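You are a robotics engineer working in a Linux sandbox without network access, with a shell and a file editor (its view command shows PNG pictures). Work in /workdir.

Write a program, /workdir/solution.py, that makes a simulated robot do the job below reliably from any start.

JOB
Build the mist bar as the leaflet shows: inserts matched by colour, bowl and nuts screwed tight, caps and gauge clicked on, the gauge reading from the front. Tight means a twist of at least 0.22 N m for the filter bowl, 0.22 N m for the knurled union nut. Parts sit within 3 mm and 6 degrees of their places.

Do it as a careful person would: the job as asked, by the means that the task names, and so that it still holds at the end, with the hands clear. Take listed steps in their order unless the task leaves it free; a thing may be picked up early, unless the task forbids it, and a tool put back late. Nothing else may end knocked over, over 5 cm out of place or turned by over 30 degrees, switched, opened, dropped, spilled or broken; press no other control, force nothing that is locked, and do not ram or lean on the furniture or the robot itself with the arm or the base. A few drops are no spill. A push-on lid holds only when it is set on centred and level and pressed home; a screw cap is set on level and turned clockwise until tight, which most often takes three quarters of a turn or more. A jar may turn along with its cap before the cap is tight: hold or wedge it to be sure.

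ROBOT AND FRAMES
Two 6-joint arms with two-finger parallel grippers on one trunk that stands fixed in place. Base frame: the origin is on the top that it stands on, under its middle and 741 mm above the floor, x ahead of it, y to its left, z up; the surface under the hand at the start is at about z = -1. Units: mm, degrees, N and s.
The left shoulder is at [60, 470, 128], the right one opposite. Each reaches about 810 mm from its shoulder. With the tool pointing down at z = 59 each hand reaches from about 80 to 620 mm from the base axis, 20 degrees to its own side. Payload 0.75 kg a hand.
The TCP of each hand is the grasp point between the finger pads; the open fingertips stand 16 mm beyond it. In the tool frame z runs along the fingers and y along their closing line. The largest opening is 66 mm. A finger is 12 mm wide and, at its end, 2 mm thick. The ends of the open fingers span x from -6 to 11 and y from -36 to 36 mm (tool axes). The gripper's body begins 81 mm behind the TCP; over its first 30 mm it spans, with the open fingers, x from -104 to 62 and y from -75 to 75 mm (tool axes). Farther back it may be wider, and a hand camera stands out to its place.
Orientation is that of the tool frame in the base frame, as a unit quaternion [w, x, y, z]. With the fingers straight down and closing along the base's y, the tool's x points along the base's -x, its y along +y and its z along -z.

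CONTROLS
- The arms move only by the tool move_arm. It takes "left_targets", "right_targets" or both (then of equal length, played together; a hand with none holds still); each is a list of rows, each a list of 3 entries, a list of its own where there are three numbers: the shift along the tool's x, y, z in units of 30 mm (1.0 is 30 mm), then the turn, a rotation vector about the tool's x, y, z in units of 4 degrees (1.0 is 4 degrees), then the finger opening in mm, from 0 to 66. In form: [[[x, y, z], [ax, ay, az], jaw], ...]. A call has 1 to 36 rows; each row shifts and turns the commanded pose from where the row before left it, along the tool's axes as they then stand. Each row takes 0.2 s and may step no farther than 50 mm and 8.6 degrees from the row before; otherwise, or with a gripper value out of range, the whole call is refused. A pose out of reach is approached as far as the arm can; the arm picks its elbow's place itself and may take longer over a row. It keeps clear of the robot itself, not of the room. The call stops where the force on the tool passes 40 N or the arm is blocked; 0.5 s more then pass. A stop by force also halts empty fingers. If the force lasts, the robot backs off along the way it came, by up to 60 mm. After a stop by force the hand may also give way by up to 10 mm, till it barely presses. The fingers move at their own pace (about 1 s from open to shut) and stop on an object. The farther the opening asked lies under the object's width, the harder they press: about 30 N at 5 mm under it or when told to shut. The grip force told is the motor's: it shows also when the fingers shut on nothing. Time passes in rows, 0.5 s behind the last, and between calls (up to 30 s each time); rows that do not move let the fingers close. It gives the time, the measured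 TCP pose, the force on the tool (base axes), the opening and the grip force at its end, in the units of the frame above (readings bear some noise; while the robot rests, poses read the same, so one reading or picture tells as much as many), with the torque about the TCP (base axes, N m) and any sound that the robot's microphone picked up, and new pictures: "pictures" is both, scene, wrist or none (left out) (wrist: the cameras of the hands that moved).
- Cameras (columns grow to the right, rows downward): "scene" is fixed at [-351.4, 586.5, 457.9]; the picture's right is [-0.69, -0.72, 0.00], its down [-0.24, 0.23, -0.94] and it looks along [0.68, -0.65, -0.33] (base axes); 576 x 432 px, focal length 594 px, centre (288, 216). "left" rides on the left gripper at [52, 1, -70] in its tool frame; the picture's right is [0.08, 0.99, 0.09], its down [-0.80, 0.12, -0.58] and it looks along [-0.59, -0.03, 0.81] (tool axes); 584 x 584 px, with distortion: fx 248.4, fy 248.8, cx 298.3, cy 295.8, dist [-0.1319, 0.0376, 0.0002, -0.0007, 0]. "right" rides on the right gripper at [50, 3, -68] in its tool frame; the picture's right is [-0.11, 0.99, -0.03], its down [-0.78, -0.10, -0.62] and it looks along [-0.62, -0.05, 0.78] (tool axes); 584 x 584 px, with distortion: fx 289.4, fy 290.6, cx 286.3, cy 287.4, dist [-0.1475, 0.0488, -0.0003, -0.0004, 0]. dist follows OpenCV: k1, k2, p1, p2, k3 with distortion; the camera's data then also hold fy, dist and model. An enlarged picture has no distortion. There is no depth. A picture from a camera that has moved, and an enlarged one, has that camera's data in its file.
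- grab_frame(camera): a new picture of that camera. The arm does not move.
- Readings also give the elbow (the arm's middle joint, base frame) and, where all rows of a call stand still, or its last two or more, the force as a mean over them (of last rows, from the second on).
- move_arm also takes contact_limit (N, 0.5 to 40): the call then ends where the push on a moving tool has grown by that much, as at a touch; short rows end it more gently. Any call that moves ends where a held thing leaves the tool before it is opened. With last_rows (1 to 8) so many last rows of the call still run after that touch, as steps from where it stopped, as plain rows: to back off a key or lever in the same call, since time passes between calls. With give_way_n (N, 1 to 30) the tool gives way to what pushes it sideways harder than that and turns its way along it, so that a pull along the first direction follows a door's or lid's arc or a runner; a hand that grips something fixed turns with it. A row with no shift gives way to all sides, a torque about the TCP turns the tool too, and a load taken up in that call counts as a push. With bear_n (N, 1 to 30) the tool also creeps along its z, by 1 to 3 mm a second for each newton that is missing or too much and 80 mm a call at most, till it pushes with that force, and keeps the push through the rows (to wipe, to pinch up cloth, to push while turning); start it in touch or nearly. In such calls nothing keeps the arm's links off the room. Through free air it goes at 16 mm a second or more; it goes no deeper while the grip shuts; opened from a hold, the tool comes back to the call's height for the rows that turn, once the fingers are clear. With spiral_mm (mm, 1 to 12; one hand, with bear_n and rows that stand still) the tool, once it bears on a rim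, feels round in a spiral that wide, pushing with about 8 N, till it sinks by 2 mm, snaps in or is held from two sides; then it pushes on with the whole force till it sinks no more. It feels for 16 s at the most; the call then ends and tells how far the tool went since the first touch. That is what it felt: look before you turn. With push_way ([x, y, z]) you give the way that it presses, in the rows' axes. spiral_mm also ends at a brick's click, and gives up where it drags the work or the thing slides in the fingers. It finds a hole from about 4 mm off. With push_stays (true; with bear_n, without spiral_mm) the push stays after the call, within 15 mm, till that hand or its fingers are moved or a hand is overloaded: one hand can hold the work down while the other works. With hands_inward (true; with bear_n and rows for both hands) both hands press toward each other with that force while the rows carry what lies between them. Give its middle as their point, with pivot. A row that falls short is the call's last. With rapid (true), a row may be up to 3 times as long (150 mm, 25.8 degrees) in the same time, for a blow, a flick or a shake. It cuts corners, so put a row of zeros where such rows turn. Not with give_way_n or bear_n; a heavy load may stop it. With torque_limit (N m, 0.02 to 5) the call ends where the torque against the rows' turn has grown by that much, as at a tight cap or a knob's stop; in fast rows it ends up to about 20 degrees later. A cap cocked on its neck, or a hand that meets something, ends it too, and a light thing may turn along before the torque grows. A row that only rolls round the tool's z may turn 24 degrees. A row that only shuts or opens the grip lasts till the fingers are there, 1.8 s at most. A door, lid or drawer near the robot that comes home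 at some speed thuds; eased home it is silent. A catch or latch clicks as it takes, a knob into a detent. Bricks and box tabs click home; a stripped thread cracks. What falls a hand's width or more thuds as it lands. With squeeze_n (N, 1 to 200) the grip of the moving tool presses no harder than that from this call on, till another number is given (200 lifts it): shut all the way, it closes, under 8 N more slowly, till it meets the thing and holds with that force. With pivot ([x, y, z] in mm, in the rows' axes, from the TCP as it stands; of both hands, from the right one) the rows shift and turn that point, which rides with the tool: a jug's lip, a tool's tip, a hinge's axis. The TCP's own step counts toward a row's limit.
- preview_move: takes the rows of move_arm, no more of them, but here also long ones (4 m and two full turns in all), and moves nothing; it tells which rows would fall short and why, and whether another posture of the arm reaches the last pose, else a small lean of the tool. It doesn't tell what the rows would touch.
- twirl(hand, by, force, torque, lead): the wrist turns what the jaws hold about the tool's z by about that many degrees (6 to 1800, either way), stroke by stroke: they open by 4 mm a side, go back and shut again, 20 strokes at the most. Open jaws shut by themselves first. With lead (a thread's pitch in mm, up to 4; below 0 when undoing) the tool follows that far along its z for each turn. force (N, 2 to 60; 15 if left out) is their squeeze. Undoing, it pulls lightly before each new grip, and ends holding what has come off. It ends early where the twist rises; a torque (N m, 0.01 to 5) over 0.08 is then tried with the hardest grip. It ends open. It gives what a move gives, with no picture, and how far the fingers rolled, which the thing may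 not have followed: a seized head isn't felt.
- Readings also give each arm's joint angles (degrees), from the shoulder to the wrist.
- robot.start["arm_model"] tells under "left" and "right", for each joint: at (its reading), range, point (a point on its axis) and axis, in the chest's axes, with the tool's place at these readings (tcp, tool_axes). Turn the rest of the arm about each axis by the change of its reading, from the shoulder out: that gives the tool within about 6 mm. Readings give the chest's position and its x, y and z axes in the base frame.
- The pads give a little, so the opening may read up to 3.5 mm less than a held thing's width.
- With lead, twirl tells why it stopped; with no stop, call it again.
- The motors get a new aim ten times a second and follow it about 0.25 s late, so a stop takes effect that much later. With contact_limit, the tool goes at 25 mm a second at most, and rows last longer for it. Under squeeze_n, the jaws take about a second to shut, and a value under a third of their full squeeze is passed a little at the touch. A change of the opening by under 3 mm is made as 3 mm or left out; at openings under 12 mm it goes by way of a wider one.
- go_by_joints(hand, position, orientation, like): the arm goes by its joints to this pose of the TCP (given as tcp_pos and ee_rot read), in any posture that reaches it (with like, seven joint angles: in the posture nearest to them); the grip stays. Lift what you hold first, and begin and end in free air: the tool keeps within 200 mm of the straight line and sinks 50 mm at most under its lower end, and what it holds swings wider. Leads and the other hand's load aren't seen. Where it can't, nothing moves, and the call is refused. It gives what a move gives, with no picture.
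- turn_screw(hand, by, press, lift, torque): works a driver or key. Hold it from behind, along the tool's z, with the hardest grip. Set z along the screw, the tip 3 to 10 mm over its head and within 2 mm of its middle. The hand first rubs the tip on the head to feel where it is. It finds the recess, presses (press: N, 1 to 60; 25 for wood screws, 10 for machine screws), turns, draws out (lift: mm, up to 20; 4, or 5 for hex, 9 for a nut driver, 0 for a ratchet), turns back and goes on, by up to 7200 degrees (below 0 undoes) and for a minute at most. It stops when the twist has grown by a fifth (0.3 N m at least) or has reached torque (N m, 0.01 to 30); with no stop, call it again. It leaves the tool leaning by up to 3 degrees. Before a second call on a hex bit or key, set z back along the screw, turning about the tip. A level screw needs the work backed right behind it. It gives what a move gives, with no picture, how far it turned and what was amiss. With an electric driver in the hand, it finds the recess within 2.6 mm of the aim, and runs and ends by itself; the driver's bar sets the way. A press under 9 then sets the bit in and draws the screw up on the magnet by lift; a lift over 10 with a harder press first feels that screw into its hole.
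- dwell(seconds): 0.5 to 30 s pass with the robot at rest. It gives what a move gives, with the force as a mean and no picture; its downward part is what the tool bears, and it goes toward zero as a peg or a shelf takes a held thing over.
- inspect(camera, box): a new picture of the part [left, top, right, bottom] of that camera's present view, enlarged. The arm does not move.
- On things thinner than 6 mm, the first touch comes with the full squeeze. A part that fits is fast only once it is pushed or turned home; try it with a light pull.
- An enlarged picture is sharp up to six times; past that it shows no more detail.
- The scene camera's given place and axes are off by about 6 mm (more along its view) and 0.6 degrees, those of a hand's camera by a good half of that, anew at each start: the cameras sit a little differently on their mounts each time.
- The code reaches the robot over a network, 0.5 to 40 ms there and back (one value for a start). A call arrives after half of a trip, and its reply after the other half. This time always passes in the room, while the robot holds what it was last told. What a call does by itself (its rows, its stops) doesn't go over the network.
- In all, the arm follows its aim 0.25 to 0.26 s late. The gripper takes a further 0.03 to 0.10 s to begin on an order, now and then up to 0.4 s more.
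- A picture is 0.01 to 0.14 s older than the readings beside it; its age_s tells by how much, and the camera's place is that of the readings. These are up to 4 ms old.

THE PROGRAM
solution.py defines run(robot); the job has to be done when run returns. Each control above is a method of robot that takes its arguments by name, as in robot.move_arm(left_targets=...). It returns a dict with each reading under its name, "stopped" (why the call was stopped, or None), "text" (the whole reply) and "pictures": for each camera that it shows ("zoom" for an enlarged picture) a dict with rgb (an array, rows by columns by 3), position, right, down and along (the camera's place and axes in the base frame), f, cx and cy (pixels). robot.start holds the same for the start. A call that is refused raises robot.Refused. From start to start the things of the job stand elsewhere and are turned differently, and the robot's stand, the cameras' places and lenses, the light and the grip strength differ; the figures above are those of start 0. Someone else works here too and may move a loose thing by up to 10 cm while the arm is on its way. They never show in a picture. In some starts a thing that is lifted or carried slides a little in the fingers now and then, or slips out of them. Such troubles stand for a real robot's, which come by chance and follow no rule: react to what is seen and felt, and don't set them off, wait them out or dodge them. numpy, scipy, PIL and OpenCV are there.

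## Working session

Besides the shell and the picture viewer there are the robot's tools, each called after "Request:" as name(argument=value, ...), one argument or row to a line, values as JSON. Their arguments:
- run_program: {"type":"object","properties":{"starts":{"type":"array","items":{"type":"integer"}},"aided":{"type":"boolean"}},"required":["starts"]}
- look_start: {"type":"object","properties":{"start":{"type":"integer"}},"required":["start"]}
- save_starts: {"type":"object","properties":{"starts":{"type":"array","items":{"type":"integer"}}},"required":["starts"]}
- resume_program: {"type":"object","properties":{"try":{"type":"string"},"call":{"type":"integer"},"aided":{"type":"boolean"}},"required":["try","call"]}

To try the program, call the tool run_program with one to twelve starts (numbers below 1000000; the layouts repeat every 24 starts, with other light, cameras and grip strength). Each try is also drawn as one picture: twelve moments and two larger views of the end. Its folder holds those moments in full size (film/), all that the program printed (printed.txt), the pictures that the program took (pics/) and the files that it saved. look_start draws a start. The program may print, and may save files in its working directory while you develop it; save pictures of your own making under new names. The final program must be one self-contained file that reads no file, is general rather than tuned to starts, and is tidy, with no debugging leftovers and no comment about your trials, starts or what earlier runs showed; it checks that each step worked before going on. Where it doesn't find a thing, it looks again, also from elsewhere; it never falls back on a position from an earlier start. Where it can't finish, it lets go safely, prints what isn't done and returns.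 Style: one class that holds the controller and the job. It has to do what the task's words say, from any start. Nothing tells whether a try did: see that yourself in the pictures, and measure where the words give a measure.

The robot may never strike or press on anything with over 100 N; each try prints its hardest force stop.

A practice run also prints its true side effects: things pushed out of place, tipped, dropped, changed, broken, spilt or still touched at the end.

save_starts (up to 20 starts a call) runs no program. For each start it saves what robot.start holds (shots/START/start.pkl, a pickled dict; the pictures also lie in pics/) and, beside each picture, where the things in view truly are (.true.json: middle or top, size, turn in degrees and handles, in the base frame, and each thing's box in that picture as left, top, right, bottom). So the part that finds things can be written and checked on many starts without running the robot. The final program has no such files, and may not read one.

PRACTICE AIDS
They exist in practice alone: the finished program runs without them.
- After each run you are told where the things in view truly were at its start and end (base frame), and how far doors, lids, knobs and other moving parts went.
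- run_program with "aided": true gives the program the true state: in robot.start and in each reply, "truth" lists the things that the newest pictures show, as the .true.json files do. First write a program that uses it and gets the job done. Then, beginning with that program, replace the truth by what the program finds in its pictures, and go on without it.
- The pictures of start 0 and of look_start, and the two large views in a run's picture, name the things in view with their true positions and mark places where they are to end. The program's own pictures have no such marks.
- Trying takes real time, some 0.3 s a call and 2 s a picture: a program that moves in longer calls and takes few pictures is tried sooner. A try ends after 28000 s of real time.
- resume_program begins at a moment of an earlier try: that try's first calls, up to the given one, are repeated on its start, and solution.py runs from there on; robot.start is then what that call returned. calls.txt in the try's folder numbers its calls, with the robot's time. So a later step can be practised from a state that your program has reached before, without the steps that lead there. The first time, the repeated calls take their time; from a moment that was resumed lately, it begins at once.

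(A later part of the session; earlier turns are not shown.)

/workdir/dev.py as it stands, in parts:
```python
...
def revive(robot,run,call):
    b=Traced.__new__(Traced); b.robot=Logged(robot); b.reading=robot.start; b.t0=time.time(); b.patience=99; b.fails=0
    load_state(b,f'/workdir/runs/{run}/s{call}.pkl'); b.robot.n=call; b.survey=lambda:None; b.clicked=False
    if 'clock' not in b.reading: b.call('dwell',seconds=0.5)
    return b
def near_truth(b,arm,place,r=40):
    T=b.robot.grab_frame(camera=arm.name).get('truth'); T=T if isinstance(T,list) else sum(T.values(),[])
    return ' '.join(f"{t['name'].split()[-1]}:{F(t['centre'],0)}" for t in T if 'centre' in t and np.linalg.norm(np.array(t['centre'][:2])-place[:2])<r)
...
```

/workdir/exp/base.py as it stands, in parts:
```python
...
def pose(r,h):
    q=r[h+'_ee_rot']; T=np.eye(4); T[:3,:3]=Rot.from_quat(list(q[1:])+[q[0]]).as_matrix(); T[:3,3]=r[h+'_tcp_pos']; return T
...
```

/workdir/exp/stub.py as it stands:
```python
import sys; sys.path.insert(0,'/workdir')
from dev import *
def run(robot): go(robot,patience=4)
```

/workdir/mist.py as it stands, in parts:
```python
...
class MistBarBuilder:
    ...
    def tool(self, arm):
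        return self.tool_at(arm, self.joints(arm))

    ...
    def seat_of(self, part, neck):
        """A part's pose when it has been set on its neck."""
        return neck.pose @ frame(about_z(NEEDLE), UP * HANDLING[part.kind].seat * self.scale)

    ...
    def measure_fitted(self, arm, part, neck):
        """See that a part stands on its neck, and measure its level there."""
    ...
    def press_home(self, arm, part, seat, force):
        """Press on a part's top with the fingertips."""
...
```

Request:
run_program(
  starts=[134,135,136,137,138,139,140,141],
)

```text
start 134: the program ran to its end; ended at 1713 s after 1411 calls; force stops 0; side effects: none; picture: runs/074_start134/film.png
truly, at the start (base frame, mm): filter seal middle [227.0, 398.0, 23.0], turned 3.0 degrees; filter screen middle [94.0, 91.0, 30.0], turned 156.0 degrees; flow insert middle [109.0, -285.0, 23.0], turned -72.0 degrees; riser tube middle [372.0, -441.0, 35.0], turned -178.0 degrees; flow insert middle [186.0, -163.0, 23.0], turned 31.0 degrees; riser tube middle [378.0, 51.0, 35.0], turned -10.0 degrees; flow insert middle [134.0, -229.0, 23.0], turned -81.0 degrees; riser tube middle [445.0, -160.0, 35.0], turned 28.0 degrees; filter bowl middle [336.0, 421.0, 28.0], turned 107.0 degrees; pressure gauge middle [248.0, 257.0, 28.0], turned 76.0 degrees; knurled union nut middle [273.0, -230.0, 19.0], turned 5.0 degrees; mist cap middle [218.0, -203.0, 20.0], turned -66.0 degrees; knurled union nut middle [239.0, -269.0, 19.0], turned -151.0 degrees; mist cap middle [191.0, -262.0, 20.0], turned 125.0 degrees; knurled union nut middle [208.0, -326.0, 19.0], turned 12.0 degrees; mist cap middle [155.0, -311.0, 20.0], turned -138.0 degrees
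truly, at the end (base frame, mm): filter seal middle [277.0, 168.0, 54.0], turned -3.0 degrees; riser tube middle [268.0, -93.0, 103.0], turned -124.0 degrees; riser tube middle [272.0, 34.0, 103.0], turned -22.0 degrees; riser tube middle [270.0, -29.0, 103.0], turned 47.0 degrees; filter bowl middle [277.0, 169.0, 89.0], turned 115.0 degrees; pressure gauge middle [275.0, 99.0, 72.0], turned -92.0 degrees; knurled union nut middle [268.0, -93.0, 66.0], turned -40.0 degrees; mist cap middle [268.0, -93.0, 139.0], turned -53.0 degrees; knurled union nut middle [270.0, -29.0, 66.0], turned 174.0 degrees; mist cap middle [270.0, -29.0, 141.0], turned 132.0 degrees; knurled union nut middle [272.0, 35.0, 66.0], turned 146.0 degrees; mist cap middle [272.0, 34.0, 139.0], turned 20.0 degrees; filter parts board middle [245.0, 341.0, 14.0], turned -118.0 degrees; outlet parts board middle [214.0, -266.0, 9.0], turned -115.0 degrees; thumb nut middle [280.0, 825.0, 98.0], turned -92.0 degrees
A bowl is tight at 0.66 N m.
A nut is tight at 0.38 N m.
A nut is tight at 0.38 N m.
A nut is tight at 0.44 N m.
The mist bar is built.

start 135: the program ran to its end; ended at 1427 s after 1185 calls; force stops 0; side effects: none; picture: runs/074_start135/film.png
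truly, at the start (base frame, mm): filter seal middle [232.0, 331.0, 24.0], turned -71.0 degrees; filter screen middle [389.0, 87.0, 30.0], turned 58.0 degrees; flow insert middle [323.0, -346.0, 24.0], turned 177.0 degrees; riser tube middle [349.0, -72.0, 35.0], turned 168.0 degrees; flow insert middle [309.0, -245.0, 24.0], turned -91.0 degrees; riser tube middle [178.0, -71.0, 35.0], turned 31.0 degrees; flow insert middle [342.0, -259.0, 24.0], turned -156.0 degrees; riser tube middle [239.0, -204.0, 35.0], turned -161.0 degrees; filter bowl middle [309.0, 324.0, 40.0], turned -41.0 degrees; pressure gauge middle [311.0, 245.0, 37.0], turned -151.0 degrees; knurled union nut middle [420.0, -214.0, 20.0], turned 3.0 degrees; mist cap middle [368.0, -208.0, 20.0], turned -177.0 degrees; knurled union nut middle [425.0, -280.0, 20.0], turned -64.0 degrees; mist cap middle [376.0, -267.0, 20.0], turned -73.0 degrees; knurled union nut middle [436.0, -347.0, 20.0], turned 142.0 degrees; mist cap middle [368.0, -350.0, 20.0], turned 13.0 degrees
truly, at the end (base frame, mm): filter seal middle [270.0, 130.0, 54.0], turned -100.0 degrees; filter screen middle [270.0, 131.0, 81.0], turned 55.0 degrees; flow insert middle [274.0, -1.0, 67.0], turned -142.0 degrees; riser tube middle [277.0, -64.0, 102.0], turned -177.0 degrees; flow insert middle [276.0, -64.0, 67.0], turned -85.0 degrees; riser tube middle [275.0, -1.0, 102.0], turned 18.0 degrees; flow insert middle [279.0, -127.0, 67.0], turned -131.0 degrees; riser tube middle [279.0, -127.0, 102.0], turned -168.0 degrees; filter bowl middle [270.0, 130.0, 89.0], turned 11.0 degrees; pressure gauge middle [272.0, 62.0, 72.0], turned -89.0 degrees; knurled union nut middle [274.0, -1.0, 66.0], turned -79.0 degrees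; mist cap middle [275.0, -1.0, 138.0], turned -149.0 degrees; knurled union nut middle [277.0, -64.0, 66.0], turned -154.0 degrees; mist cap middle [277.0, -64.0, 138.0], turned -107.0 degrees; knurled union nut middle [279.0, -127.0, 66.0], turned 59.0 degrees; mist cap middle [279.0, -127.0, 138.0], turned 62.0 degrees
A bowl is tight at 0.65 N m.
A nut is tight at 0.49 N m.
A nut is tight at 0.38 N m.
A nut is tight at 0.38 N m.
The mist bar is built.

start 136: the program ran to its end; ended at 1439 s after 1142 calls; force stops 0; side effects: none; picture: runs/074_start136/film.png
truly, at the start (base frame, mm): filter seal middle [216.0, 402.0, 16.0], turned 55.0 degrees; filter screen middle [383.0, 48.0, 21.0], turned -143.0 degrees; flow insert middle [163.0, -299.0, 16.0], turned 143.0 degrees; riser tube middle [43.0, -279.0, 26.0], turned -139.0 degrees; flow insert middle [162.0, -203.0, 16.0], turned -90.0 degrees; riser tube middle [331.0, 55.0, 26.0], turned -42.0 degrees; flow insert middle [171.0, -244.0, 16.0], turned -80.0 degrees; riser tube middle [535.0, -252.0, 26.0], turned 13.0 degrees; filter bowl middle [289.0, 386.0, 31.0], turned -15.0 degrees; pressure gauge middle [220.0, 244.0, 11.0], turned 43.0 degrees; knurled union nut middle [271.0, -202.0, 12.0], turned -31.0 degrees; mist cap middle [232.0, -205.0, 13.0], turned 166.0 degrees; knurled union nut middle [286.0, -253.0, 12.0], turned -84.0 degrees; mist cap middle [220.0, -238.0, 13.0], turned -100.0 degrees; knurled union nut middle [273.0, -314.0, 12.0], turned 81.0 degrees; mist cap middle [208.0, -289.0, 13.0], turned -107.0 degrees
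truly, at the end (base frame, mm): filter screen middle [290.0, 143.0, 68.0], turned -148.0 degrees; riser tube middle [249.0, -89.0, 87.0], turned 169.0 degrees; riser tube middle [269.0, 24.0, 87.0], turned -57.0 degrees; riser tube middle [259.0, -33.0, 87.0], turned -180.0 degrees; filter bowl middle [290.0, 143.0, 75.0], turned 44.0 degrees; pressure gauge middle [279.0, 81.0, 60.0], turned -99.0 degrees; knurled union nut middle [259.0, -32.0, 54.0], turned -70.0 degrees; mist cap middle [269.0, 24.0, 120.0], turned 31.0 degrees; knurled union nut middle [269.0, 24.0, 54.0], turned 26.0 degrees; mist cap middle [249.0, -89.0, 120.0], turned -75.0 degrees; knurled union nut middle [249.0, -89.0, 54.0], turned 63.0 degrees; mist cap middle [259.0, -33.0, 120.0], turned -77.0 degrees; filter parts board middle [238.0, 353.0, 8.0], turned -114.0 degrees; outlet parts board middle [249.0, -255.0, 3.0], turned -99.0 degrees; thumb nut middle [387.0, 797.0, 105.0], turned -100.0 degrees
A bowl is tight at 0.87 N m.
A nut is tight at 0.42 N m.
A nut is tight at 0.40 N m.
A nut is tight at 0.43 N m.
Setback: the gauge isn't felt between the fingers
The mist bar is built.

start 137: the program ran to its end; ended at 1544 s after 1235 calls; force stops 0; side effects: none; picture: runs/074_start137/film.png
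truly, at the start (base frame, mm): filter screen middle [141.0, 229.0, 35.0], turned -72.0 degrees; riser tube middle [334.0, -6.0, 30.0], turned 140.0 degrees; flow insert middle [168.0, -197.0, 18.0], turned -50.0 degrees; riser tube middle [351.0, -438.0, 30.0], turned 0.0 degrees; riser tube middle [137.0, -98.0, 30.0], turned -144.0 degrees; filter bowl middle [290.0, 358.0, 29.0], turned -168.0 degrees; pressure gauge middle [266.0, 238.0, 32.0], turned -2.0 degrees; knurled union nut middle [297.0, -210.0, 14.0], turned -6.0 degrees; mist cap middle [233.0, -229.0, 15.0], turned -76.0 degrees; knurled union nut middle [277.0, -270.0, 14.0], turned -152.0 degrees; mist cap middle [210.0, -279.0, 15.0], turned 24.0 degrees; knurled union nut middle [252.0, -349.0, 14.0], turned 176.0 degrees; mist cap middle [195.0, -326.0, 15.0], turned 90.0 degrees; outlet parts board middle [246.0, -276.0, 4.0], turned -100.0 degrees; leaflet middle [564.0, -5.0, 117.0], turned -92.0 degrees; filter parts board middle [233.0, 290.0, 9.0], turned -101.0 degrees
truly, at the end (base frame, mm): filter seal middle [230.0, 128.0, 50.0], turned 97.0 degrees; riser tube middle [223.0, -11.0, 100.0], turned 140.0 degrees; riser tube middle [216.0, -143.0, 100.0], turned 64.0 degrees; riser tube middle [219.0, -76.0, 100.0], turned -159.0 degrees; filter bowl middle [230.0, 128.0, 87.0], turned 82.0 degrees; pressure gauge middle [226.0, 55.0, 69.0], turned -92.0 degrees; knurled union nut middle [223.0, -11.0, 62.0], turned -174.0 degrees; mist cap middle [223.0, -11.0, 138.0], turned -63.0 degrees; knurled union nut middle [219.0, -77.0, 62.0], turned 9.0 degrees; mist cap middle [216.0, -143.0, 138.0], turned 45.0 degrees; knurled union nut middle [216.0, -143.0, 62.0], turned 27.0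 degrees; mist cap middle [219.0, -76.0, 138.0], turned 30.0 degrees; filter parts board middle [233.0, 290.0, 9.0], turned -101.0 degrees; outlet parts board middle [246.0, -276.0, 4.0], turned -100.0 degrees
Setback: the bowl isn't where it was seen
A bowl is tight at 0.73 N m.
A nut is tight at 0.44 N m.
A nut is tight at 0.47 N m.
A nut is tight at 0.46 N m.
The mist bar is built.

start 138: the program ran to its end; ended at 1635 s after 1310 calls; force stops 0; side effects: none; picture: runs/074_start138/film.png
truly, at the start (base frame, mm): filter seal middle [433.0, 313.0, 25.0], turned -157.0 degrees; filter screen middle [415.0, 24.0, 31.0], turned 80.0 degrees; flow insert middle [238.0, -425.0, 25.0], turned -137.0 degrees; riser tube middle [411.0, -161.0, 37.0], turned -10.0 degrees; flow insert middle [241.0, -299.0, 25.0], turned 18.0 degrees; riser tube middle [166.0, -228.0, 37.0], turned -180.0 degrees; flow insert middle [223.0, -353.0, 25.0], turned 144.0 degrees; riser tube middle [309.0, -192.0, 9.0], turned -175.0 degrees; filter bowl middle [477.0, 246.0, 42.0], turned -178.0 degrees; knurled union nut middle [355.0, -300.0, 21.0], turned 71.0 degrees; mist cap middle [294.0, -290.0, 21.0], turned -58.0 degrees; knurled union nut middle [362.0, -375.0, 21.0], turned -102.0 degrees; mist cap middle [290.0, -356.0, 21.0], turned -128.0 degrees; knurled union nut middle [343.0, -425.0, 21.0], turned 70.0 degrees; mist cap middle [295.0, -436.0, 21.0], turned -1.0 degrees; outlet parts board middle [329.0, -364.0, 11.0], turned -91.0 degrees
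truly, at the end (base frame, mm): filter seal middle [297.0, 92.0, 56.0], turned 167.0 degrees; filter screen middle [297.0, 92.0, 84.0], turned -133.0 degrees; riser tube middle [281.0, -44.0, 106.0], turned 8.0 degrees; flow insert middle [274.0, -108.0, 69.0], turned 37.0 degrees; riser tube middle [266.0, -173.0, 106.0], turned 163.0 degrees; flow insert middle [266.0, -173.0, 69.0], turned 159.0 degrees; riser tube middle [273.0, -108.0, 106.0], turned 46.0 degrees; filter bowl middle [297.0, 92.0, 92.0], turned -103.0 degrees; pressure gauge middle [288.0, 21.0, 74.0], turned -96.0 degrees; knurled union nut middle [281.0, -44.0, 68.0], turned -11.0 degrees; mist cap middle [281.0, -44.0, 143.0], turned -91.0 degrees; knurled union nut middle [273.0, -108.0, 68.0], turned -162.0 degrees; mist cap middle [273.0, -108.0, 143.0], turned -110.0 degrees; knurled union nut middle [266.0, -173.0, 68.0], turned 26.0 degrees; mist cap middle [266.0, -173.0, 143.0], turned 47.0 degrees; outlet parts board middle [329.0, -364.0, 11.0], turned -91.0 degrees
A bowl is tight at 0.88 N m.
A nut is tight at 0.39 N m.
A nut is tight at 0.45 N m.
A nut is tight at 0.36 N m.
The mist bar is built.

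start 139: the program ran to its end; ended at 1558 s after 1175 calls; force stops 0; side effects: none; picture: runs/074_start139/film.png
truly, at the start (base frame, mm): filter seal middle [330.0, 315.0, 23.0], turned -44.0 degrees; filter screen middle [350.0, 27.0, 29.0], turned -157.0 degrees; flow insert middle [197.0, -275.0, 23.0], turned 8.0 degrees; riser tube middle [281.0, -22.0, 7.0], turned -65.0 degrees; flow insert middle [203.0, -150.0, 23.0], turned 34.0 degrees; riser tube middle [126.0, 32.0, 34.0], turned -133.0 degrees; flow insert middle [200.0, -213.0, 23.0], turned 154.0 degrees; riser tube middle [53.0, -205.0, 34.0], turned -14.0 degrees; filter bowl middle [290.0, 510.0, 23.0], turned 66.0 degrees; pressure gauge middle [337.0, 193.0, 37.0], turned -113.0 degrees; knurled union nut middle [318.0, -150.0, 19.0], turned -146.0 degrees; mist cap middle [268.0, -147.0, 19.0], turned 127.0 degrees; knurled union nut middle [325.0, -212.0, 19.0], turned -95.0 degrees; mist cap middle [260.0, -204.0, 19.0], turned 165.0 degrees; knurled union nut middle [324.0, -270.0, 19.0], turned 163.0 degrees; mist cap middle [256.0, -287.0, 19.0], turned 81.0 degrees
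truly, at the end (base frame, mm): filter seal middle [213.0, 190.0, 54.0], turned -72.0 degrees; filter screen middle [213.0, 190.0, 82.0], turned -155.0 degrees; riser tube middle [205.0, -11.0, 104.0], turned 159.0 degrees; riser tube middle [208.0, 54.0, 104.0], turned -107.0 degrees; riser tube middle [203.0, -77.0, 104.0], turned -48.0 degrees; filter bowl middle [213.0, 190.0, 90.0], turned 50.0 degrees; pressure gauge middle [210.0, 119.0, 72.0], turned -92.0 degrees; knurled union nut middle [208.0, 54.0, 66.0], turned -97.0 degrees; mist cap middle [208.0, 54.0, 141.0], turned -59.0 degrees; knurled union nut middle [205.0, -11.0, 66.0], turned 110.0 degrees; mist cap middle [205.0, -11.0, 141.0], turned 148.0 degrees; knurled union nut middle [203.0, -76.0, 66.0], turned 14.0 degrees; mist cap middle [203.0, -77.0, 141.0], turned 114.0 degrees; filter parts board middle [335.0, 254.0, 13.0], turned -132.0 degrees; outlet parts board middle [289.0, -217.0, 9.0], turned -93.0 degrees; thumb nut middle [216.0, 841.0, 102.0], turned -92.0 degrees
A bowl is tight at 0.45 N m.
A nut is tight at 0.40 N m.
A nut is tight at 0.38 N m.
A nut is tight at 0.46 N m.
The mist bar is built.

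start 140: the program ran to its end; ended at 1606 s after 1196 calls; force stops 0; side effects: none; picture: runs/074_start140/film.png
truly, at the start (base frame, mm): filter seal middle [285.0, 370.0, 22.0], turned 14.0 degrees; filter screen middle [394.0, -60.0, 28.0], turned -176.0 degrees; flow insert middle [286.0, -323.0, 22.0], turned -45.0 degrees; riser tube middle [251.0, -437.0, 33.0], turned -47.0 degrees; flow insert middle [239.0, -198.0, 22.0], turned -81.0 degrees; flow insert middle [265.0, -270.0, 22.0], turned 177.0 degrees; riser tube middle [540.0, -276.0, 33.0], turned -74.0 degrees; filter bowl middle [503.0, 456.0, 22.0], turned 180.0 degrees; pressure gauge middle [440.0, 283.0, 17.0], turned 110.0 degrees; knurled union nut middle [360.0, -144.0, 18.0], turned 18.0 degrees; mist cap middle [297.0, -210.0, 19.0], turned -10.0 degrees; knurled union nut middle [368.0, -220.0, 18.0], turned -155.0 degrees; mist cap middle [325.0, -251.0, 19.0], turned 59.0 degrees; knurled union nut middle [404.0, -294.0, 18.0], turned -69.0 degrees; mist cap middle [329.0, -311.0, 19.0], turned 2.0 degrees; leaflet middle [567.0, -4.0, 127.0], turned -92.0 degrees
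truly, at the end (base frame, mm): filter seal middle [275.0, 153.0, 51.0], turned -12.0 degrees; filter screen middle [275.0, 153.0, 76.0], turned -162.0 degrees; riser tube middle [282.0, -89.0, 95.0], turned -5.0 degrees; riser tube middle [280.0, -30.0, 95.0], turned 121.0 degrees; riser tube middle [279.0, 29.0, 95.0], turned -56.0 degrees; filter bowl middle [275.0, 153.0, 83.0], turned -141.0 degrees; pressure gauge middle [277.0, 88.0, 67.0], turned -88.0 degrees; knurled union nut middle [278.0, 29.0, 61.0], turned -166.0 degrees; mist cap middle [282.0, -89.0, 129.0], turned -23.0 degrees; knurled union nut middle [280.0, -30.0, 61.0], turned -121.0 degrees; mist cap middle [279.0, 29.0, 129.0], turned -39.0 degrees; knurled union nut middle [282.0, -89.0, 61.0], turned -35.0 degrees; mist cap middle [280.0, -30.0, 130.0], turned 89.0 degrees; filter parts board middle [337.0, 352.0, 14.0], turned -65.0 degrees; outlet parts board middle [340.0, -240.0, 9.0], turned -68.0 degrees
Setback: the bowl can't be made out between the fingers
A bowl is tight at 0.78 N m.
A nut is tight at 0.43 N m.
A nut is tight at 0.42 N m.
A nut is tight at 0.48 N m.
Setback: the cap isn't where it was seen
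The mist bar is built.

start 141: the program ran to its end; ended at 1563 s after 1264 calls; force stops 0; side effects: none; picture: runs/074_start141/film.png
truly, at the start (base frame, mm): filter seal middle [267.0, 392.0, 21.0], turned -179.0 degrees; filter screen middle [349.0, 97.0, 27.0], turned -30.0 degrees; flow insert middle [38.0, -187.0, 21.0], turned -102.0 degrees; riser tube middle [360.0, -12.0, 32.0], turned 64.0 degrees; flow insert middle [142.0, -129.0, 21.0], turned 93.0 degrees; riser tube middle [231.0, 17.0, 32.0], turned -129.0 degrees; flow insert middle [90.0, -158.0, 21.0], turned -174.0 degrees; riser tube middle [402.0, -109.0, 32.0], turned -81.0 degrees; filter bowl middle [358.0, 389.0, 37.0], turned 159.0 degrees; pressure gauge middle [332.0, 183.0, 16.0], turned -81.0 degrees; knurled union nut middle [210.0, -234.0, 17.0], turned -158.0 degrees; mist cap middle [167.0, -165.0, 18.0], turned 71.0 degrees; knurled union nut middle [152.0, -267.0, 17.0], turned -159.0 degrees; mist cap middle [125.0, -213.0, 18.0], turned -63.0 degrees; knurled union nut middle [86.0, -287.0, 17.0], turned 59.0 degrees; mist cap middle [55.0, -237.0, 18.0], turned -40.0 degrees
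truly, at the end (base frame, mm): filter seal middle [283.0, 135.0, 51.0], turned 154.0 degrees; filter screen middle [283.0, 135.0, 77.0], turned -35.0 degrees; riser tube middle [252.0, -54.0, 98.0], turned 100.0 degrees; riser tube middle [263.0, 7.0, 98.0], turned 175.0 degrees; riser tube middle [242.0, -114.0, 98.0], turned -73.0 degrees; filter bowl middle [283.0, 135.0, 85.0], turned 112.0 degrees; pressure gauge middle [272.0, 68.0, 68.0], turned -99.0 degrees; knurled union nut middle [243.0, -115.0, 62.0], turned 1.0 degrees; mist cap middle [252.0, -54.0, 133.0], turned 66.0 degrees; knurled union nut middle [253.0, -54.0, 62.0], turned -15.0 degrees; mist cap middle [242.0, -114.0, 133.0], turned -88.0 degrees; knurled union nut middle [262.0, 7.0, 62.0], turned -146.0 degrees; mist cap middle [263.0, 7.0, 133.0], turned -56.0 degrees; filter parts board middle [308.0, 351.0, 12.0], turned -93.0 degrees; pump cover middle [376.0, 840.0, 84.0], turned -99.0 degrees; outlet parts board middle [132.0, -232.0, 8.0], turned -151.0 degrees
A bowl is tight at 0.47 N m.
A nut is tight at 0.39 N m.
A nut is tight at 0.38 N m.
A nut is tight at 0.45 N m.
The mist bar is built.
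```

```bash
cd /workdir && sed -n 150,260p dev.py; cat tools/res.sh; python3 tools/tent.py d 074
```

```text
            if type(e) not in(RuntimeError,LookupError): P(0,'TRACE',__import__('traceback').format_exc()[-700:].replace('\n',' | ')); raise Halt()
            if s.fails>s.patience: raise Halt()
            raise
class Halt(BaseException): pass
def revive(robot,run,call):
    b=Traced.__new__(Traced); b.robot=Logged(robot); b.reading=robot.start; b.t0=time.time(); b.patience=99; b.fails=0
    load_state(b,f'/workdir/runs/{run}/s{call}.pkl'); b.robot.n=call; b.survey=lambda:None; b.clicked=False
    if 'clock' not in b.reading: b.call('dwell',seconds=0.5)
    return b
def near_truth(b,arm,place,r=40):
    T=b.robot.grab_frame(camera=arm.name).get('truth'); T=T if isinstance(T,list) else sum(T.values(),[])
    return ' '.join(f"{t['name'].split()[-1]}:{F(t['centre'],0)}" for t in T if 'centre' in t and np.linalg.norm(np.array(t['centre'][:2])-place[:2])<r)
def go(robot,resume=None,patience=99,prep=None,until=0):
    b=revive(robot,*resume) if resume else Traced(Logged(robot))
    b.t0=time.time(); b.patience=patience; b.fails=0
    b.until=until
    if prep: prep(b)
    try: b.build()
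    except Halt: pass
    finally: b.p('END',len(b.steps_left()) if b.necks else '-',f'{time.time()-b.t0:.0f}s clock',b.reading['clock']); save_state(b,'end.pkl')
class Clumsy(Traced):
    """opens the fingers on the way, to practise picking things up again"""
    late=False; drops=(); pending=False; open_from=None
    def screw(s,*a): pass
    def pick(s,part,move):
        super().pick(part,move)
        if part.kind in s.drops and move.last: s.drops.remove(part.kind); s.pending=True
    def rows_for(s,arm,aims):
        rows=super().rows_for(arm,aims)
        if s.open_from is not None:
            for r in rows[s.open_from:]: r[2]=min(66.,s.width(arm.load)+10)
        return rows
    def play(s,arm,aims,*a,**k):
        if s.pending and arm.load and len(aims)>6:
            s.pending=False; s.open_from=max(1,len(aims)-4-s.robot.n%4) if s.late else 1+s.robot.n%3; super().play(arm,aims[:s.open_from+3],*a,**k); s.open_from=None
            s.p('  ! DROP',arm.load.kind,F(s.tool(arm)[:3,3],0)); s.lose_load(arm)
        return super().play(arm,aims,*a,**k)
def clumsy(robot,drops=None,late=False,resume=None,patience=14,until=0):
    b=revive(robot,*resume) if resume else Clumsy(Logged(robot)); b.__class__=Clumsy
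    b.t0=time.time(); b.patience=patience; b.fails=0; b.until=until
    b.late=late
    if drops is not None: b.drops=list(drops)
    try: b.build()
    except Halt: pass
    finally: b.p('END',len(b.steps_left()) if b.necks else '-',f'{time.time()-b.t0:.0f}s clock',b.reading['clock']); save_state(b,'end.pkl')
class Probing(Traced):
    """looks for each part on its neck before it is there, and after"""
    def screw(s,arm,part,neck): pass
    def do_step(s,kind,neck):
        p=s.parts_for(kind,neck)[0]; g=Record(kind=kind,tone=p.tone,pose=s.seat_of(p,neck))
        s.p('PROBE-',kind,s.shows_on(g,neck),F(carried(inverse(neck.pose),g.pose[:3,3])))
        super().do_step(kind,neck)
        s.free_hands(); p=neck.parts.pop(); keep=p.pose; p.pose=s.seat_of(p,neck)
        s.p('PROBE+',kind,s.shows_on(p,neck),s.in_line(p,neck),F(carried(inverse(neck.pose),p.pose[:3,3]))); p.pose=keep; neck.parts.append(p)
def probing(robot):
    b=Probing(Logged(robot)); b.t0=time.time(); b.patience=4; b.fails=0
    try: b.build()
    except Halt: pass
    finally: b.p('END',len(b.steps_left()) if b.necks else '-',f'{time.time()-b.t0:.0f}s clock',b.reading['clock']); save_state(b,'end.pkl')
def which(robot,cases):
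    def gap(c):
        r=[x[3] for x in readlog('/workdir/runs/'+c[0]) if x[0]<=c[1] and 'left_tcp_pos' in x[3]][-1]; s=robot.start if 'left_tcp_pos' in robot.start else robot.dwell(seconds=.5)
        return sum(np.linalg.norm(np.subtract(r[h+'_tcp_pos'],s[h+'_tcp_pos'])) for h in HANDS)
    return min(cases,key=gap)
#!/bin/sh
# res.sh RUN CALL [patience] : solution.py that resumes;  res.sh : plain stub
cd /workdir
if [ -z "$1" ]; then cp exp/stub.py solution.py; else
printf "import sys; sys.path.insert(0,'/workdir')\nfrom dev import *\ndef run(robot): go(robot,('$1',$2),patience=${3:-4},until=${4:-0})\n" > solution.py; fi
```

```bash
cd /workdir && cat src/30_motion*
```

```text
class MistBarBuilder:
    """The controller of the two arms and the job that it does."""

    def __init__(self, robot):
        self.robot = robot
        self.reading = robot.start
        self.arms = {hand: self.describe_arm(hand) for hand in HANDS}
        self.forget_aims()
        self.survey_views = []
        self.matches = {}
        self.landmarks = np.zeros((0, 3))
        self.table = 0.0
        self.scale = 1.0
        self.necks, self.boards, self.fixtures = [], [], []
        self.parts = [Record(kind=kind, tone=tone, pose=None, neck=None, stuck=False)
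                      for kind in TONES for tone in TONES[kind]]
        self.misses, self.holdups, self.clicked = [], [], False
        self.cells = PLAN_CORNER + CELL * np.dstack(np.meshgrid(*map(np.arange, PLAN_SIZE)))
        self.on_boards = np.zeros(PLAN_SIZE[::-1], bool)
        self.dice = np.random.default_rng(0).standard_normal((2000, 7))

    # ------------------------------------------------------------------ arms

    def describe_arm(self, hand):
        start = self.robot.start
        model, picture = start["arm_model"][hand], start["pictures"][hand]
        mirror = np.sign(model["axis"][0][2])
        shoulder = np.round(np.add(model["point"][1], start["chest position"]))
        arm = Record(name=hand, shoulder=shoulder, side=np.sign(shoulder[1]), lens=picture, jaw=66.0, load=None,
                     grip=None, signs=np.array([mirror, 1, 1, mirror, 1, mirror]),
                     terms=np.zeros(len(CALIBRATION_SPREAD)))
        axes = Rotation.from_matrix(np.array([picture["right"], picture["down"], picture["along"]]).T).as_matrix()
        arm.mount = inverse(arm_chain(shoulder, self.joints(arm))[0]) @ frame(axes, picture["position"])
        return arm

    def other(self, arm):
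        return self.arms["left" if arm.name == "right" else "right"]

    def joints(self, arm):
        """The motors' angles, made finer than they are read with the help of the read tool pose."""
        q = np.array(self.reading[arm.name + "_joint angles"])[JOINTS] * DEG * arm.signs
        rotation = Rotation.from_quat(np.roll(self.reading[arm.name + "_ee_rot"], -1)).as_matrix()
        pose = arm_chain(arm.shoulder, q)[0]
        error = np.r_[self.reading[arm.name + "_tcp_pos"] - pose[:3, 3], turn_of(rotation @ pose[:3, :3].T)]
        weight = np.array([1 / 70] * 3 + [1] * 3)
        jacobian = arm_jacobian(arm.shoulder, q, pose[:3, 3]) * weight[:, None]
        return q + np.linalg.solve(jacobian.T @ jacobian + np.eye(6), jacobian.T @ (error * weight))

    @staticmethod
    def joint_error(arm, q):
        """How far the links stand from the motors' angles: fixed offsets and sag under their weight."""
        pose, points, axes = arm_chain(arm.shoulder, q)
        reach = pose[:3, 3] - 110 * pose[:3, 2] - points[1:5]
        lever = (axes[1:5, 0] * reach[:, 1] - axes[1:5, 1] * reach[:, 0]) / 300
        return arm.terms[:6] + np.r_[0, arm.terms[6:10] * lever, 0]

    def tool_at(self, arm, q):
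        """The true tool pose at these motor angles."""
        return arm_chain(arm.shoulder, q + self.joint_error(arm, q))[0]

    def tool(self, arm):
        return self.tool_at(arm, self.joints(arm))

    def camera_at(self, arm, q):
        return self.tool_at(arm, q) @ arm.mount @ frame(turn(arm.terms[13:]), arm.terms[10:13])

    def motors_for(self, arm, pose):
        """Motor angles that truly bring the tool to a pose."""
        q = arm_joints(arm.shoulder, pose)
        return q - self.joint_error(arm, q - arm.terms[:6])

    @staticmethod
    def in_range(q, margin=0.0):
        return bool(np.all(q > JOINT_LOW + margin) and np.all(q < JOINT_HIGH - margin))

    def opening(self, arm):
        return self.reading[arm.name + "_opening"]

    def push_on(self, arm):
        """The upward force on the tool."""
        return self.reading[arm.name + "_force"][2]

    def call(self, control, **arguments):
        reply = getattr(self.robot, control)(**arguments)
        if "clock" in reply:
            self.reading = reply
            self.clicked |= "snap" in str(reply.get("heard"))
        return reply

    @staticmethod
    def burden(arm, q):
        """For each joint, how much more of the arm's weight it bears than with the arm drawn in."""
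        lever = np.linalg.norm((carried(arm_chain(arm.shoulder, q)[0], (0, 0, -110)) - arm.shoulder)[:2])
        return np.eye(6)[1] * (lever / 300 - 0.75)

    def friction(self, arm, q):
        return FRICTION + BURDEN_FRICTION * self.burden(arm, q)

    def rows_for(self, arm, aims):
        """The rows of move_arm that lead from the present aim through these, with steps that are too long split up."""
        poses = [arm_chain(arm.shoulder, q - BURDEN_DROOP * self.burden(arm, q))[0] for q in [arm.aim, *aims]]
        rows = []
        for last, pose in zip(poses, poses[1:]):
            shift, twist = carried(inverse(last), pose[:3, 3]), turn_of(inverse(last) @ pose)
            count = int(max(np.linalg.norm(shift) / 49, np.linalg.norm(twist) / (8.5 * DEG))) + 1
            rows += [[(turn(-twist * k / count) @ shift / count / 30).round(6).tolist(),
                      (twist / count / (4 * DEG)).round(6).tolist(), float(arm.jaw)] for k in range(count)]
        return rows

    def play(self, arm, aims, free=True, **options):
        """Aim the motors at these angles in turn. Returns why the move was stopped, or None.

        In free air each joint ends within its friction of the aim, which keeps the aim's estimate true.
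        """
        rows, start, expected = self.rows_for(arm, aims), self.tool(arm), self.joints(arm)
        for first in range(0, len(rows), 36):
            stopped = self.call("move_arm", **{arm.name + "_targets": rows[first:first + 36]}, **options)["stopped"]
            if stopped:
                self.forget_aims()
                if arm.load and "left the tool" in stopped:
                    self.lose_load(arm)
                return stopped
        for aim in aims:
            band = self.friction(arm, aim)
            expected = np.clip(expected, aim - band, aim + band)
        trust = np.interp(np.linalg.norm(self.tool(arm)[:3, 3] - start[:3, 3]), (0, 100), (0.3, 0.7))
        arm.aim = aims[-1] + free * trust * (self.joints(arm) - expected)
        return None

    def forget_aims(self):
        """At the start and after a stop, the arms are commanded to where they stand."""
        for arm in self.arms.values():
            arm.aim = self.joints(arm) + BURDEN_DROOP * self.burden(arm, self.joints(arm))

    def paced(self, arm, corners, speed):
        """Motor angles, one set a row, along a path in joint space, eased in and out."""
        corners = np.array(corners)
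        cost = [0.0]
        for a, b in zip(corners[:-1], corners[1:]):
            middle = (a + b) / 2
            rate = arm_jacobian(arm.shoulder, middle, arm_chain(arm.shoulder, middle)[0][:3, 3]) @ (b - a)
            cost.append(cost[-1] + max(np.linalg.norm(rate[:3]) / speed, np.linalg.norm(rate[3:]) / (7 * DEG),
                                       np.abs(b - a).max() / (10 * DEG), 1e-6))
        steps = np.r_[0.4, np.ones(max(0, int(np.ceil(cost[-1] - 1.3)))), 0.6, 0.3] if cost[-1] > 0.4 else np.ones(1)
        marks = np.cumsum(steps) / steps.sum() * cost[-1]
        return list(np.array([np.interp(marks, cost, column) for column in corners.T]).T)

    def swing(self, arm, goals, speed=40.0):
        """Move along straight lines in joint space through these motor angles."""
        corners = [self.joints(arm)]
        for goal in goals:
            count = int(np.abs(goal - corners[-1]).max() / (3 * DEG)) + 2
            corners += list(np.linspace(corners[-1], goal, count)[1:])
        self.follow(arm, self.paced(arm, corners, speed) + [goals[-1]])

    def follow(self, arm, path, **options):
        """Move through motor angles, each joint's aim leading by as much as its friction holds it back.
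        Returns whether a limit among the options ended the move."""
        last = self.joints(arm)
        lead, aims = arm.aim - last, []
        for q in path:
            band = self.friction(arm, q)
            lead = np.clip(lead + band * (q - last) / (0.08 * DEG), -band, band)
            aims += [q + lead] if aims or len(path) == 1 else [last + lead, q + lead]
            last = q
        stopped = aims and self.play(arm, aims, **options)
        if stopped and not options:
            raise RuntimeError(f"the {arm.name} arm was stopped")
        return bool(stopped)

    def line(self, arm, start, goal, step):
        """Motor angles along a straight line of the tool, with shorter steps at its end."""
        shift, twist = goal[:3, 3] - start[:3, 3], turn_of(goal[:3, :3] @ start[:3, :3].T)
        count = int(max(np.linalg.norm(shift) / step, np.linalg.norm(twist) / (5 * DEG)))
        marks = np.cumsum(np.r_[np.ones(count), 0.7, 0.4, 0.2])
        return [self.motors_for(arm, frame(turn(twist * part) @ start[:3, :3], start[:3, 3] + shift * part))
                for part in marks / marks[-1]]

    def glide(self, arm, goal, step=15.0):
        path = self.line(arm, self.tool(arm), goal, step)
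        if not all(self.in_range(q, -6 * DEG) for q in path):
            self.held_up(arm, goal)
        self.follow(arm, path)

    def held_up(self, arm, pose):
        """Remember a pose that a hand didn't get to, so that the next try is made another way."""
        self.holdups.append(pose)
        raise RuntimeError(f"the {arm.name} hand is held up on its way")

    def settle(self, arm, goal, point=(0, 0, 0), across=0.6, along=1.5, tries=8):
        """Nudge the joints till a point that rides with the tool is where the goal pose has it.
        Gives up where the arm doesn't follow, rather than lean on what holds it."""
        tolerance, strain = np.array([across, across, along] + [1.2 * DEG] * 3), np.zeros(3)
        for tries_left in range(tries, -1, -1):
            q, pose = self.joints(arm), self.tool(arm)
            miss = carried(goal, point) - carried(pose, point)
            error = np.r_[miss, turn_of(goal[:3, :3] @ pose[:3, :3].T)] / tolerance
            if max(np.hypot(*error[:2]), *np.abs(error[2:])) < 1:
                return True
            strain += miss * (tries_left < tries)
            if not tries_left or self.push_on(arm) > 22 or np.linalg.norm(strain) > 20:
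                return False
            slope = arm_jacobian(arm.shoulder, q, carried(pose, point)) / tolerance[:, None] * DEG
            self.follow(arm, [q + np.linalg.solve(slope.T @ slope + 0.2 * np.eye(6), slope.T @ error) * DEG])

    def set_jaw(self, arm, opening):
        arm.jaw = float(np.clip(opening, 0, 66))
        self.play(arm, [arm.aim] * 3, free=False)

    @staticmethod
    def outlook(arm, bearing, radius, roll, lean, sway, height=TRAVEL_HEIGHT):
        """A tool pose over the bench, given as in SURVEY."""
        heading = about_z(-arm.side * bearing * DEG)
        rotation = heading @ about_y(np.pi - lean * DEG) @ turn([sway * DEG, 0, 0]) @ about_z(-arm.side * roll * DEG)
        return frame(rotation, np.r_[arm.shoulder[:2], height] + heading[:, 0] * radius)

    # ------------------------------------------------------------------ pictures

    def snap(self, arm, points=None):
        """An enlarged picture of a hand's camera that holds these points, or of all ahead of the fingers."""
        lens, q = arm.lens, self.joints(arm)
        size = np.array(lens["rgb"].shape[1::-1])
        low, high = np.array([-0.85, -1.3]), np.array([0.85, 0.4])
        if points is not None:
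            flat = project(Record(pose=self.camera_at(arm, q), focal=1.0, centre=0.0), points)
            low, high = np.clip(flat.min(0), -1.6, 1.6), np.clip(flat.max(0), -1.6, 1.6)
        corners = np.array(list(product(*zip(low, high))))
        square = (corners ** 2).sum(1, keepdims=True)
        pixels = corners * (1 + lens["dist"][0] * square + lens["dist"][1] * square ** 2) * lens["f"]
        pixels += [lens["cx"], lens["cy"]]
        first = np.clip(pixels.min(0), 0, size - 60)
        box = np.r_[first, np.clip(pixels.max(0), first + 60, size)]
        picture = self.call("inspect", camera=arm.name, box=[int(v) for v in box])["pictures"]["zoom"]
        return Record(arm=arm, q=q, pose=self.camera_at(arm, q), tool=self.tool_at(arm, q), jaw=self.opening(arm),
                      rgb=np.ascontiguousarray(picture["rgb"], np.uint8), focal=float(picture["f"]),
                      centre=np.array([picture["cx"], picture["cy"]]) - 0.5, held=[])
```

View /workdir/viz/m.png

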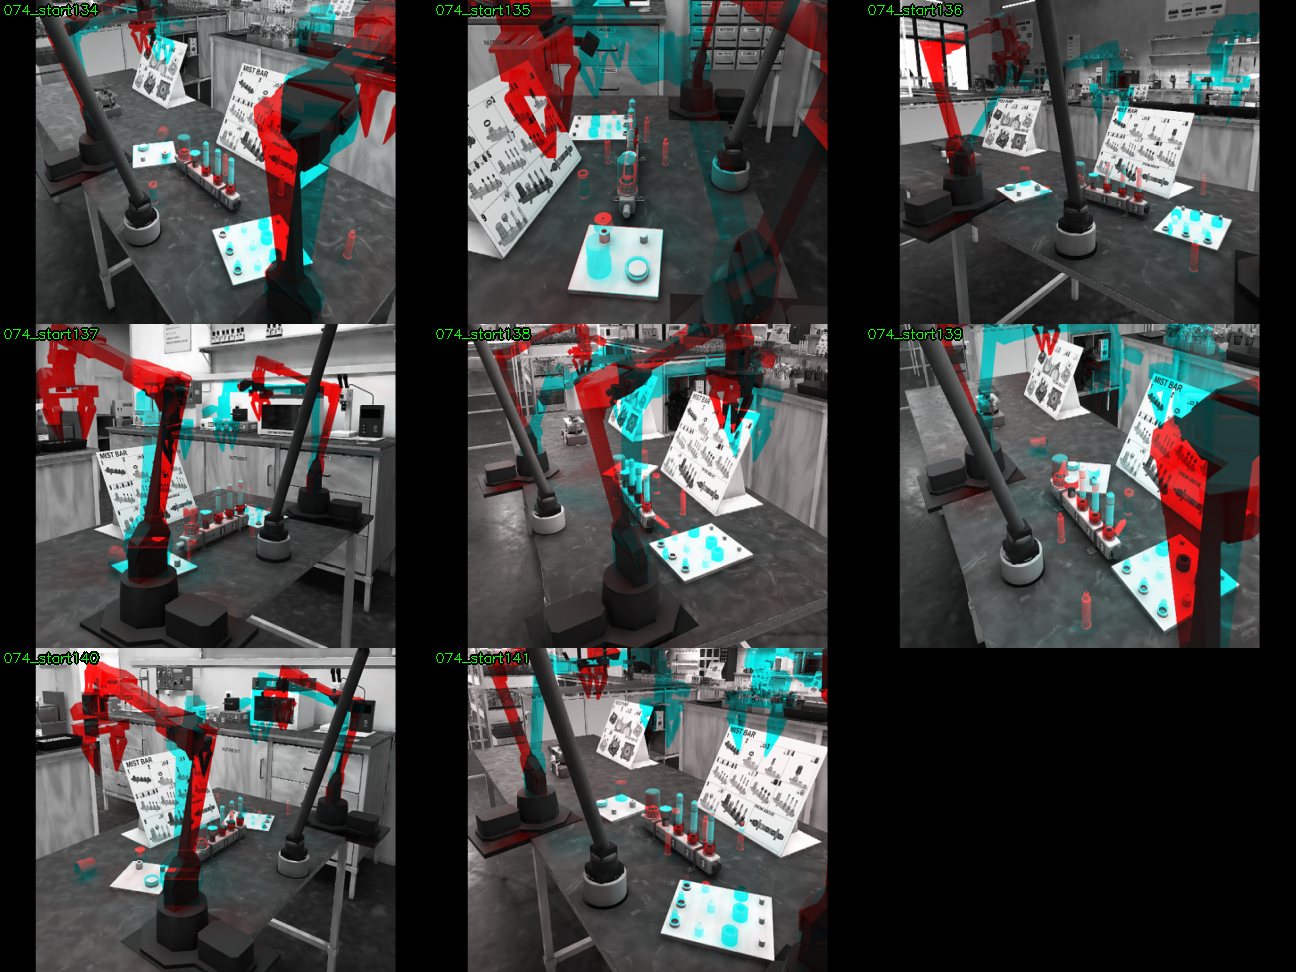

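```bash
cd /workdir && cat > solution.py <<'EOF'
import sys; sys.path.insert(0,'/workdir')
from dev import *
def run(robot):
    b=revive(robot,'073_start132',1214); neck=b.necks[2]; cap=neck.parts[-1]
    arm=min(b.arms.values(),key=lambda a:np.linalg.norm((b.tool(a)-neck.pose)[:2,3]))
    print(cap.kind,near_truth(b,arm,neck.pose[:3,3],25))
    for f in (15,24,30):
        b.clicked=False
        b.press_home(arm,cap,b.seat_of(cap,neck),f)
        neck.parts.pop(); lv=b.measure_fitted(arm,cap,neck); neck.parts.append(cap)
        print(f,b.clicked,round(lv,1),near_truth(b,arm,neck.pose[:3,3],25))
EOF
```

```text
(no output)
```

Request:
resume_program(
  try="073_start132",
  call=1214,
  aided=true,
)

```text
start 132: the program ran to its end; ended at 2344 s after 50 calls; force stops 0; side effects: none; picture: runs/075_start132/film.png
truly, at the start (base frame, mm): filter seal middle [126.0, -321.0, 15.0], turned -64.0 degrees; filter screen middle [-91.0, -267.0, 21.0], turned -97.0 degrees; flow insert middle [307.0, 195.0, 15.0], turned 94.0 degrees; riser tube middle [246.0, -44.0, 26.0], turned -113.0 degrees; flow insert middle [260.0, 95.0, 15.0], turned 168.0 degrees; riser tube middle [79.0, 35.0, 26.0], turned -121.0 degrees; flow insert middle [305.0, 159.0, 15.0], turned -42.0 degrees; riser tube middle [88.0, 244.0, 26.0], turned 121.0 degrees; filter bowl middle [76.0, -271.0, 25.0], turned 51.0 degrees; pressure gauge middle [19.0, -168.0, 10.0], turned -90.0 degrees; knurled union nut middle [175.0, 144.0, 11.0], turned 160.0 degrees; mist cap middle [225.0, 117.0, 12.0], turned 2.0 degrees; knurled union nut middle [210.0, 206.0, 11.0], turned 66.0 degrees; mist cap middle [258.0, 185.0, 12.0], turned 118.0 degrees; knurled union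 nut middle [217.0, 266.0, 11.0], turned -34.0 degrees; mist cap middle [282.0, 242.0, 12.0], turned -34.0 degrees
truly, at the end (base frame, mm): filter seal middle [92.0, -162.0, 45.0], turned -128.0 degrees; flow insert middle [122.0, -39.0, 56.0], turned 27.0 degrees; riser tube middle [137.0, 20.0, 91.0], turned -95.0 degrees; flow insert middle [137.0, 20.0, 56.0], turned 148.0 degrees; riser tube middle [122.0, -39.0, 91.0], turned 175.0 degrees; flow insert middle [151.0, 79.0, 56.0], turned -72.0 degrees; riser tube middle [152.0, 79.0, 91.0], turned 122.0 degrees; filter bowl middle [92.0, -162.0, 83.0], turned 72.0 degrees; pressure gauge middle [19.0, -168.0, 10.0], turned -90.0 degrees; knurled union nut middle [151.0, 79.0, 59.0], turned 57.0 degrees; mist cap middle [122.0, -39.0, 125.0], turned 134.0 degrees; knurled union nut middle [122.0, -39.0, 59.0], turned 140.0 degrees; mist cap middle [258.0, 185.0, 12.0], turned 118.0 degrees; knurled union nut middle [137.0, 20.0, 59.0], turned -69.0 degrees; mist cap middle [282.0, 242.0, 12.0], turned -34.0 degrees; filter parts board middle [88.0, -279.0, 7.0], turned 86.0 degrees
cap insert:122,-39,56 tube:122,-38,91 cap:122,-38,125 nut:122,-39,59
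15 False 128.4 insert:122,-38,56 tube:122,-38,91 cap:122,-38,125 nut:122,-39,59
24 False 128.5 insert:122,-38,56 tube:122,-38,91 cap:122,-38,125 nut:122,-39,59
30 False 128.5 insert:122,-39,56 tube:122,-39,91 cap:122,-39,125 nut:122,-39,59
```

```bash
cd /workdir && sed -i 's/,1214); neck=b.necks\[2\]/,1271); neck=b.necks[4]/' solution.py && cat solution.py | sed -n 4p
```

```text
    b=revive(robot,'073_start132',1271); neck=b.necks[4]; cap=neck.parts[-1]
```

Request:
resume_program(
  try="073_start132",
  call=1271,
  aided=true,
)

```text
start 132: the program ran to its end; ended at 2416 s after 54 calls; force stops 0; side effects: none; picture: runs/076_start132/film.png
truly, at the start (base frame, mm): filter seal middle [126.0, -321.0, 15.0], turned -64.0 degrees; filter screen middle [-91.0, -267.0, 21.0], turned -97.0 degrees; flow insert middle [307.0, 195.0, 15.0], turned 94.0 degrees; riser tube middle [246.0, -44.0, 26.0], turned -113.0 degrees; flow insert middle [260.0, 95.0, 15.0], turned 168.0 degrees; riser tube middle [79.0, 35.0, 26.0], turned -121.0 degrees; flow insert middle [305.0, 159.0, 15.0], turned -42.0 degrees; riser tube middle [88.0, 244.0, 26.0], turned 121.0 degrees; filter bowl middle [76.0, -271.0, 25.0], turned 51.0 degrees; pressure gauge middle [19.0, -168.0, 10.0], turned -90.0 degrees; knurled union nut middle [175.0, 144.0, 11.0], turned 160.0 degrees; mist cap middle [225.0, 117.0, 12.0], turned 2.0 degrees; knurled union nut middle [210.0, 206.0, 11.0], turned 66.0 degrees; mist cap middle [258.0, 185.0, 12.0], turned 118.0 degrees; knurled union nut middle [217.0, 266.0, 11.0], turned -34.0 degrees; mist cap middle [282.0, 242.0, 12.0], turned -34.0 degrees
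truly, at the end (base frame, mm): filter seal middle [92.0, -162.0, 45.0], turned -128.0 degrees; riser tube middle [137.0, 21.0, 91.0], turned -95.0 degrees; riser tube middle [122.0, -38.0, 91.0], turned 175.0 degrees; riser tube middle [152.0, 78.0, 91.0], turned 122.0 degrees; filter bowl middle [92.0, -162.0, 83.0], turned 72.0 degrees; pressure gauge middle [19.0, -168.0, 10.0], turned -90.0 degrees; knurled union nut middle [151.0, 79.0, 59.0], turned 57.0 degrees; mist cap middle [122.0, -38.0, 125.0], turned 135.0 degrees; knurled union nut middle [122.0, -39.0, 59.0], turned 140.0 degrees; mist cap middle [137.0, 21.0, 125.0], turned 60.0 degrees; knurled union nut middle [137.0, 20.0, 59.0], turned -69.0 degrees; mist cap middle [152.0, 78.0, 127.0], turned -3.0 degrees; outlet parts board middle [228.0, 191.0, 2.0], turned 67.0 degrees; leaflet middle [-174.0, 50.0, 119.0], turned 71.0 degrees; filter parts board middle [88.0, -279.0, 7.0], turned 86.0 degrees
cap tube:152,78,91 nut:151,79,59 cap:152,78,127
15 False 124.7 tube:152,78,91 nut:151,79,59 cap:152,78,127
24 False 124.6 tube:152,78,91 nut:151,79,59 cap:151,78,127
30 False 124.6 tube:152,78,91 nut:151,79,59 cap:152,78,127
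```

```bash
cd /workdir && cp state/mist_074.py solution.py && cmp solution.py mist.py
```

```text
(no output)
```

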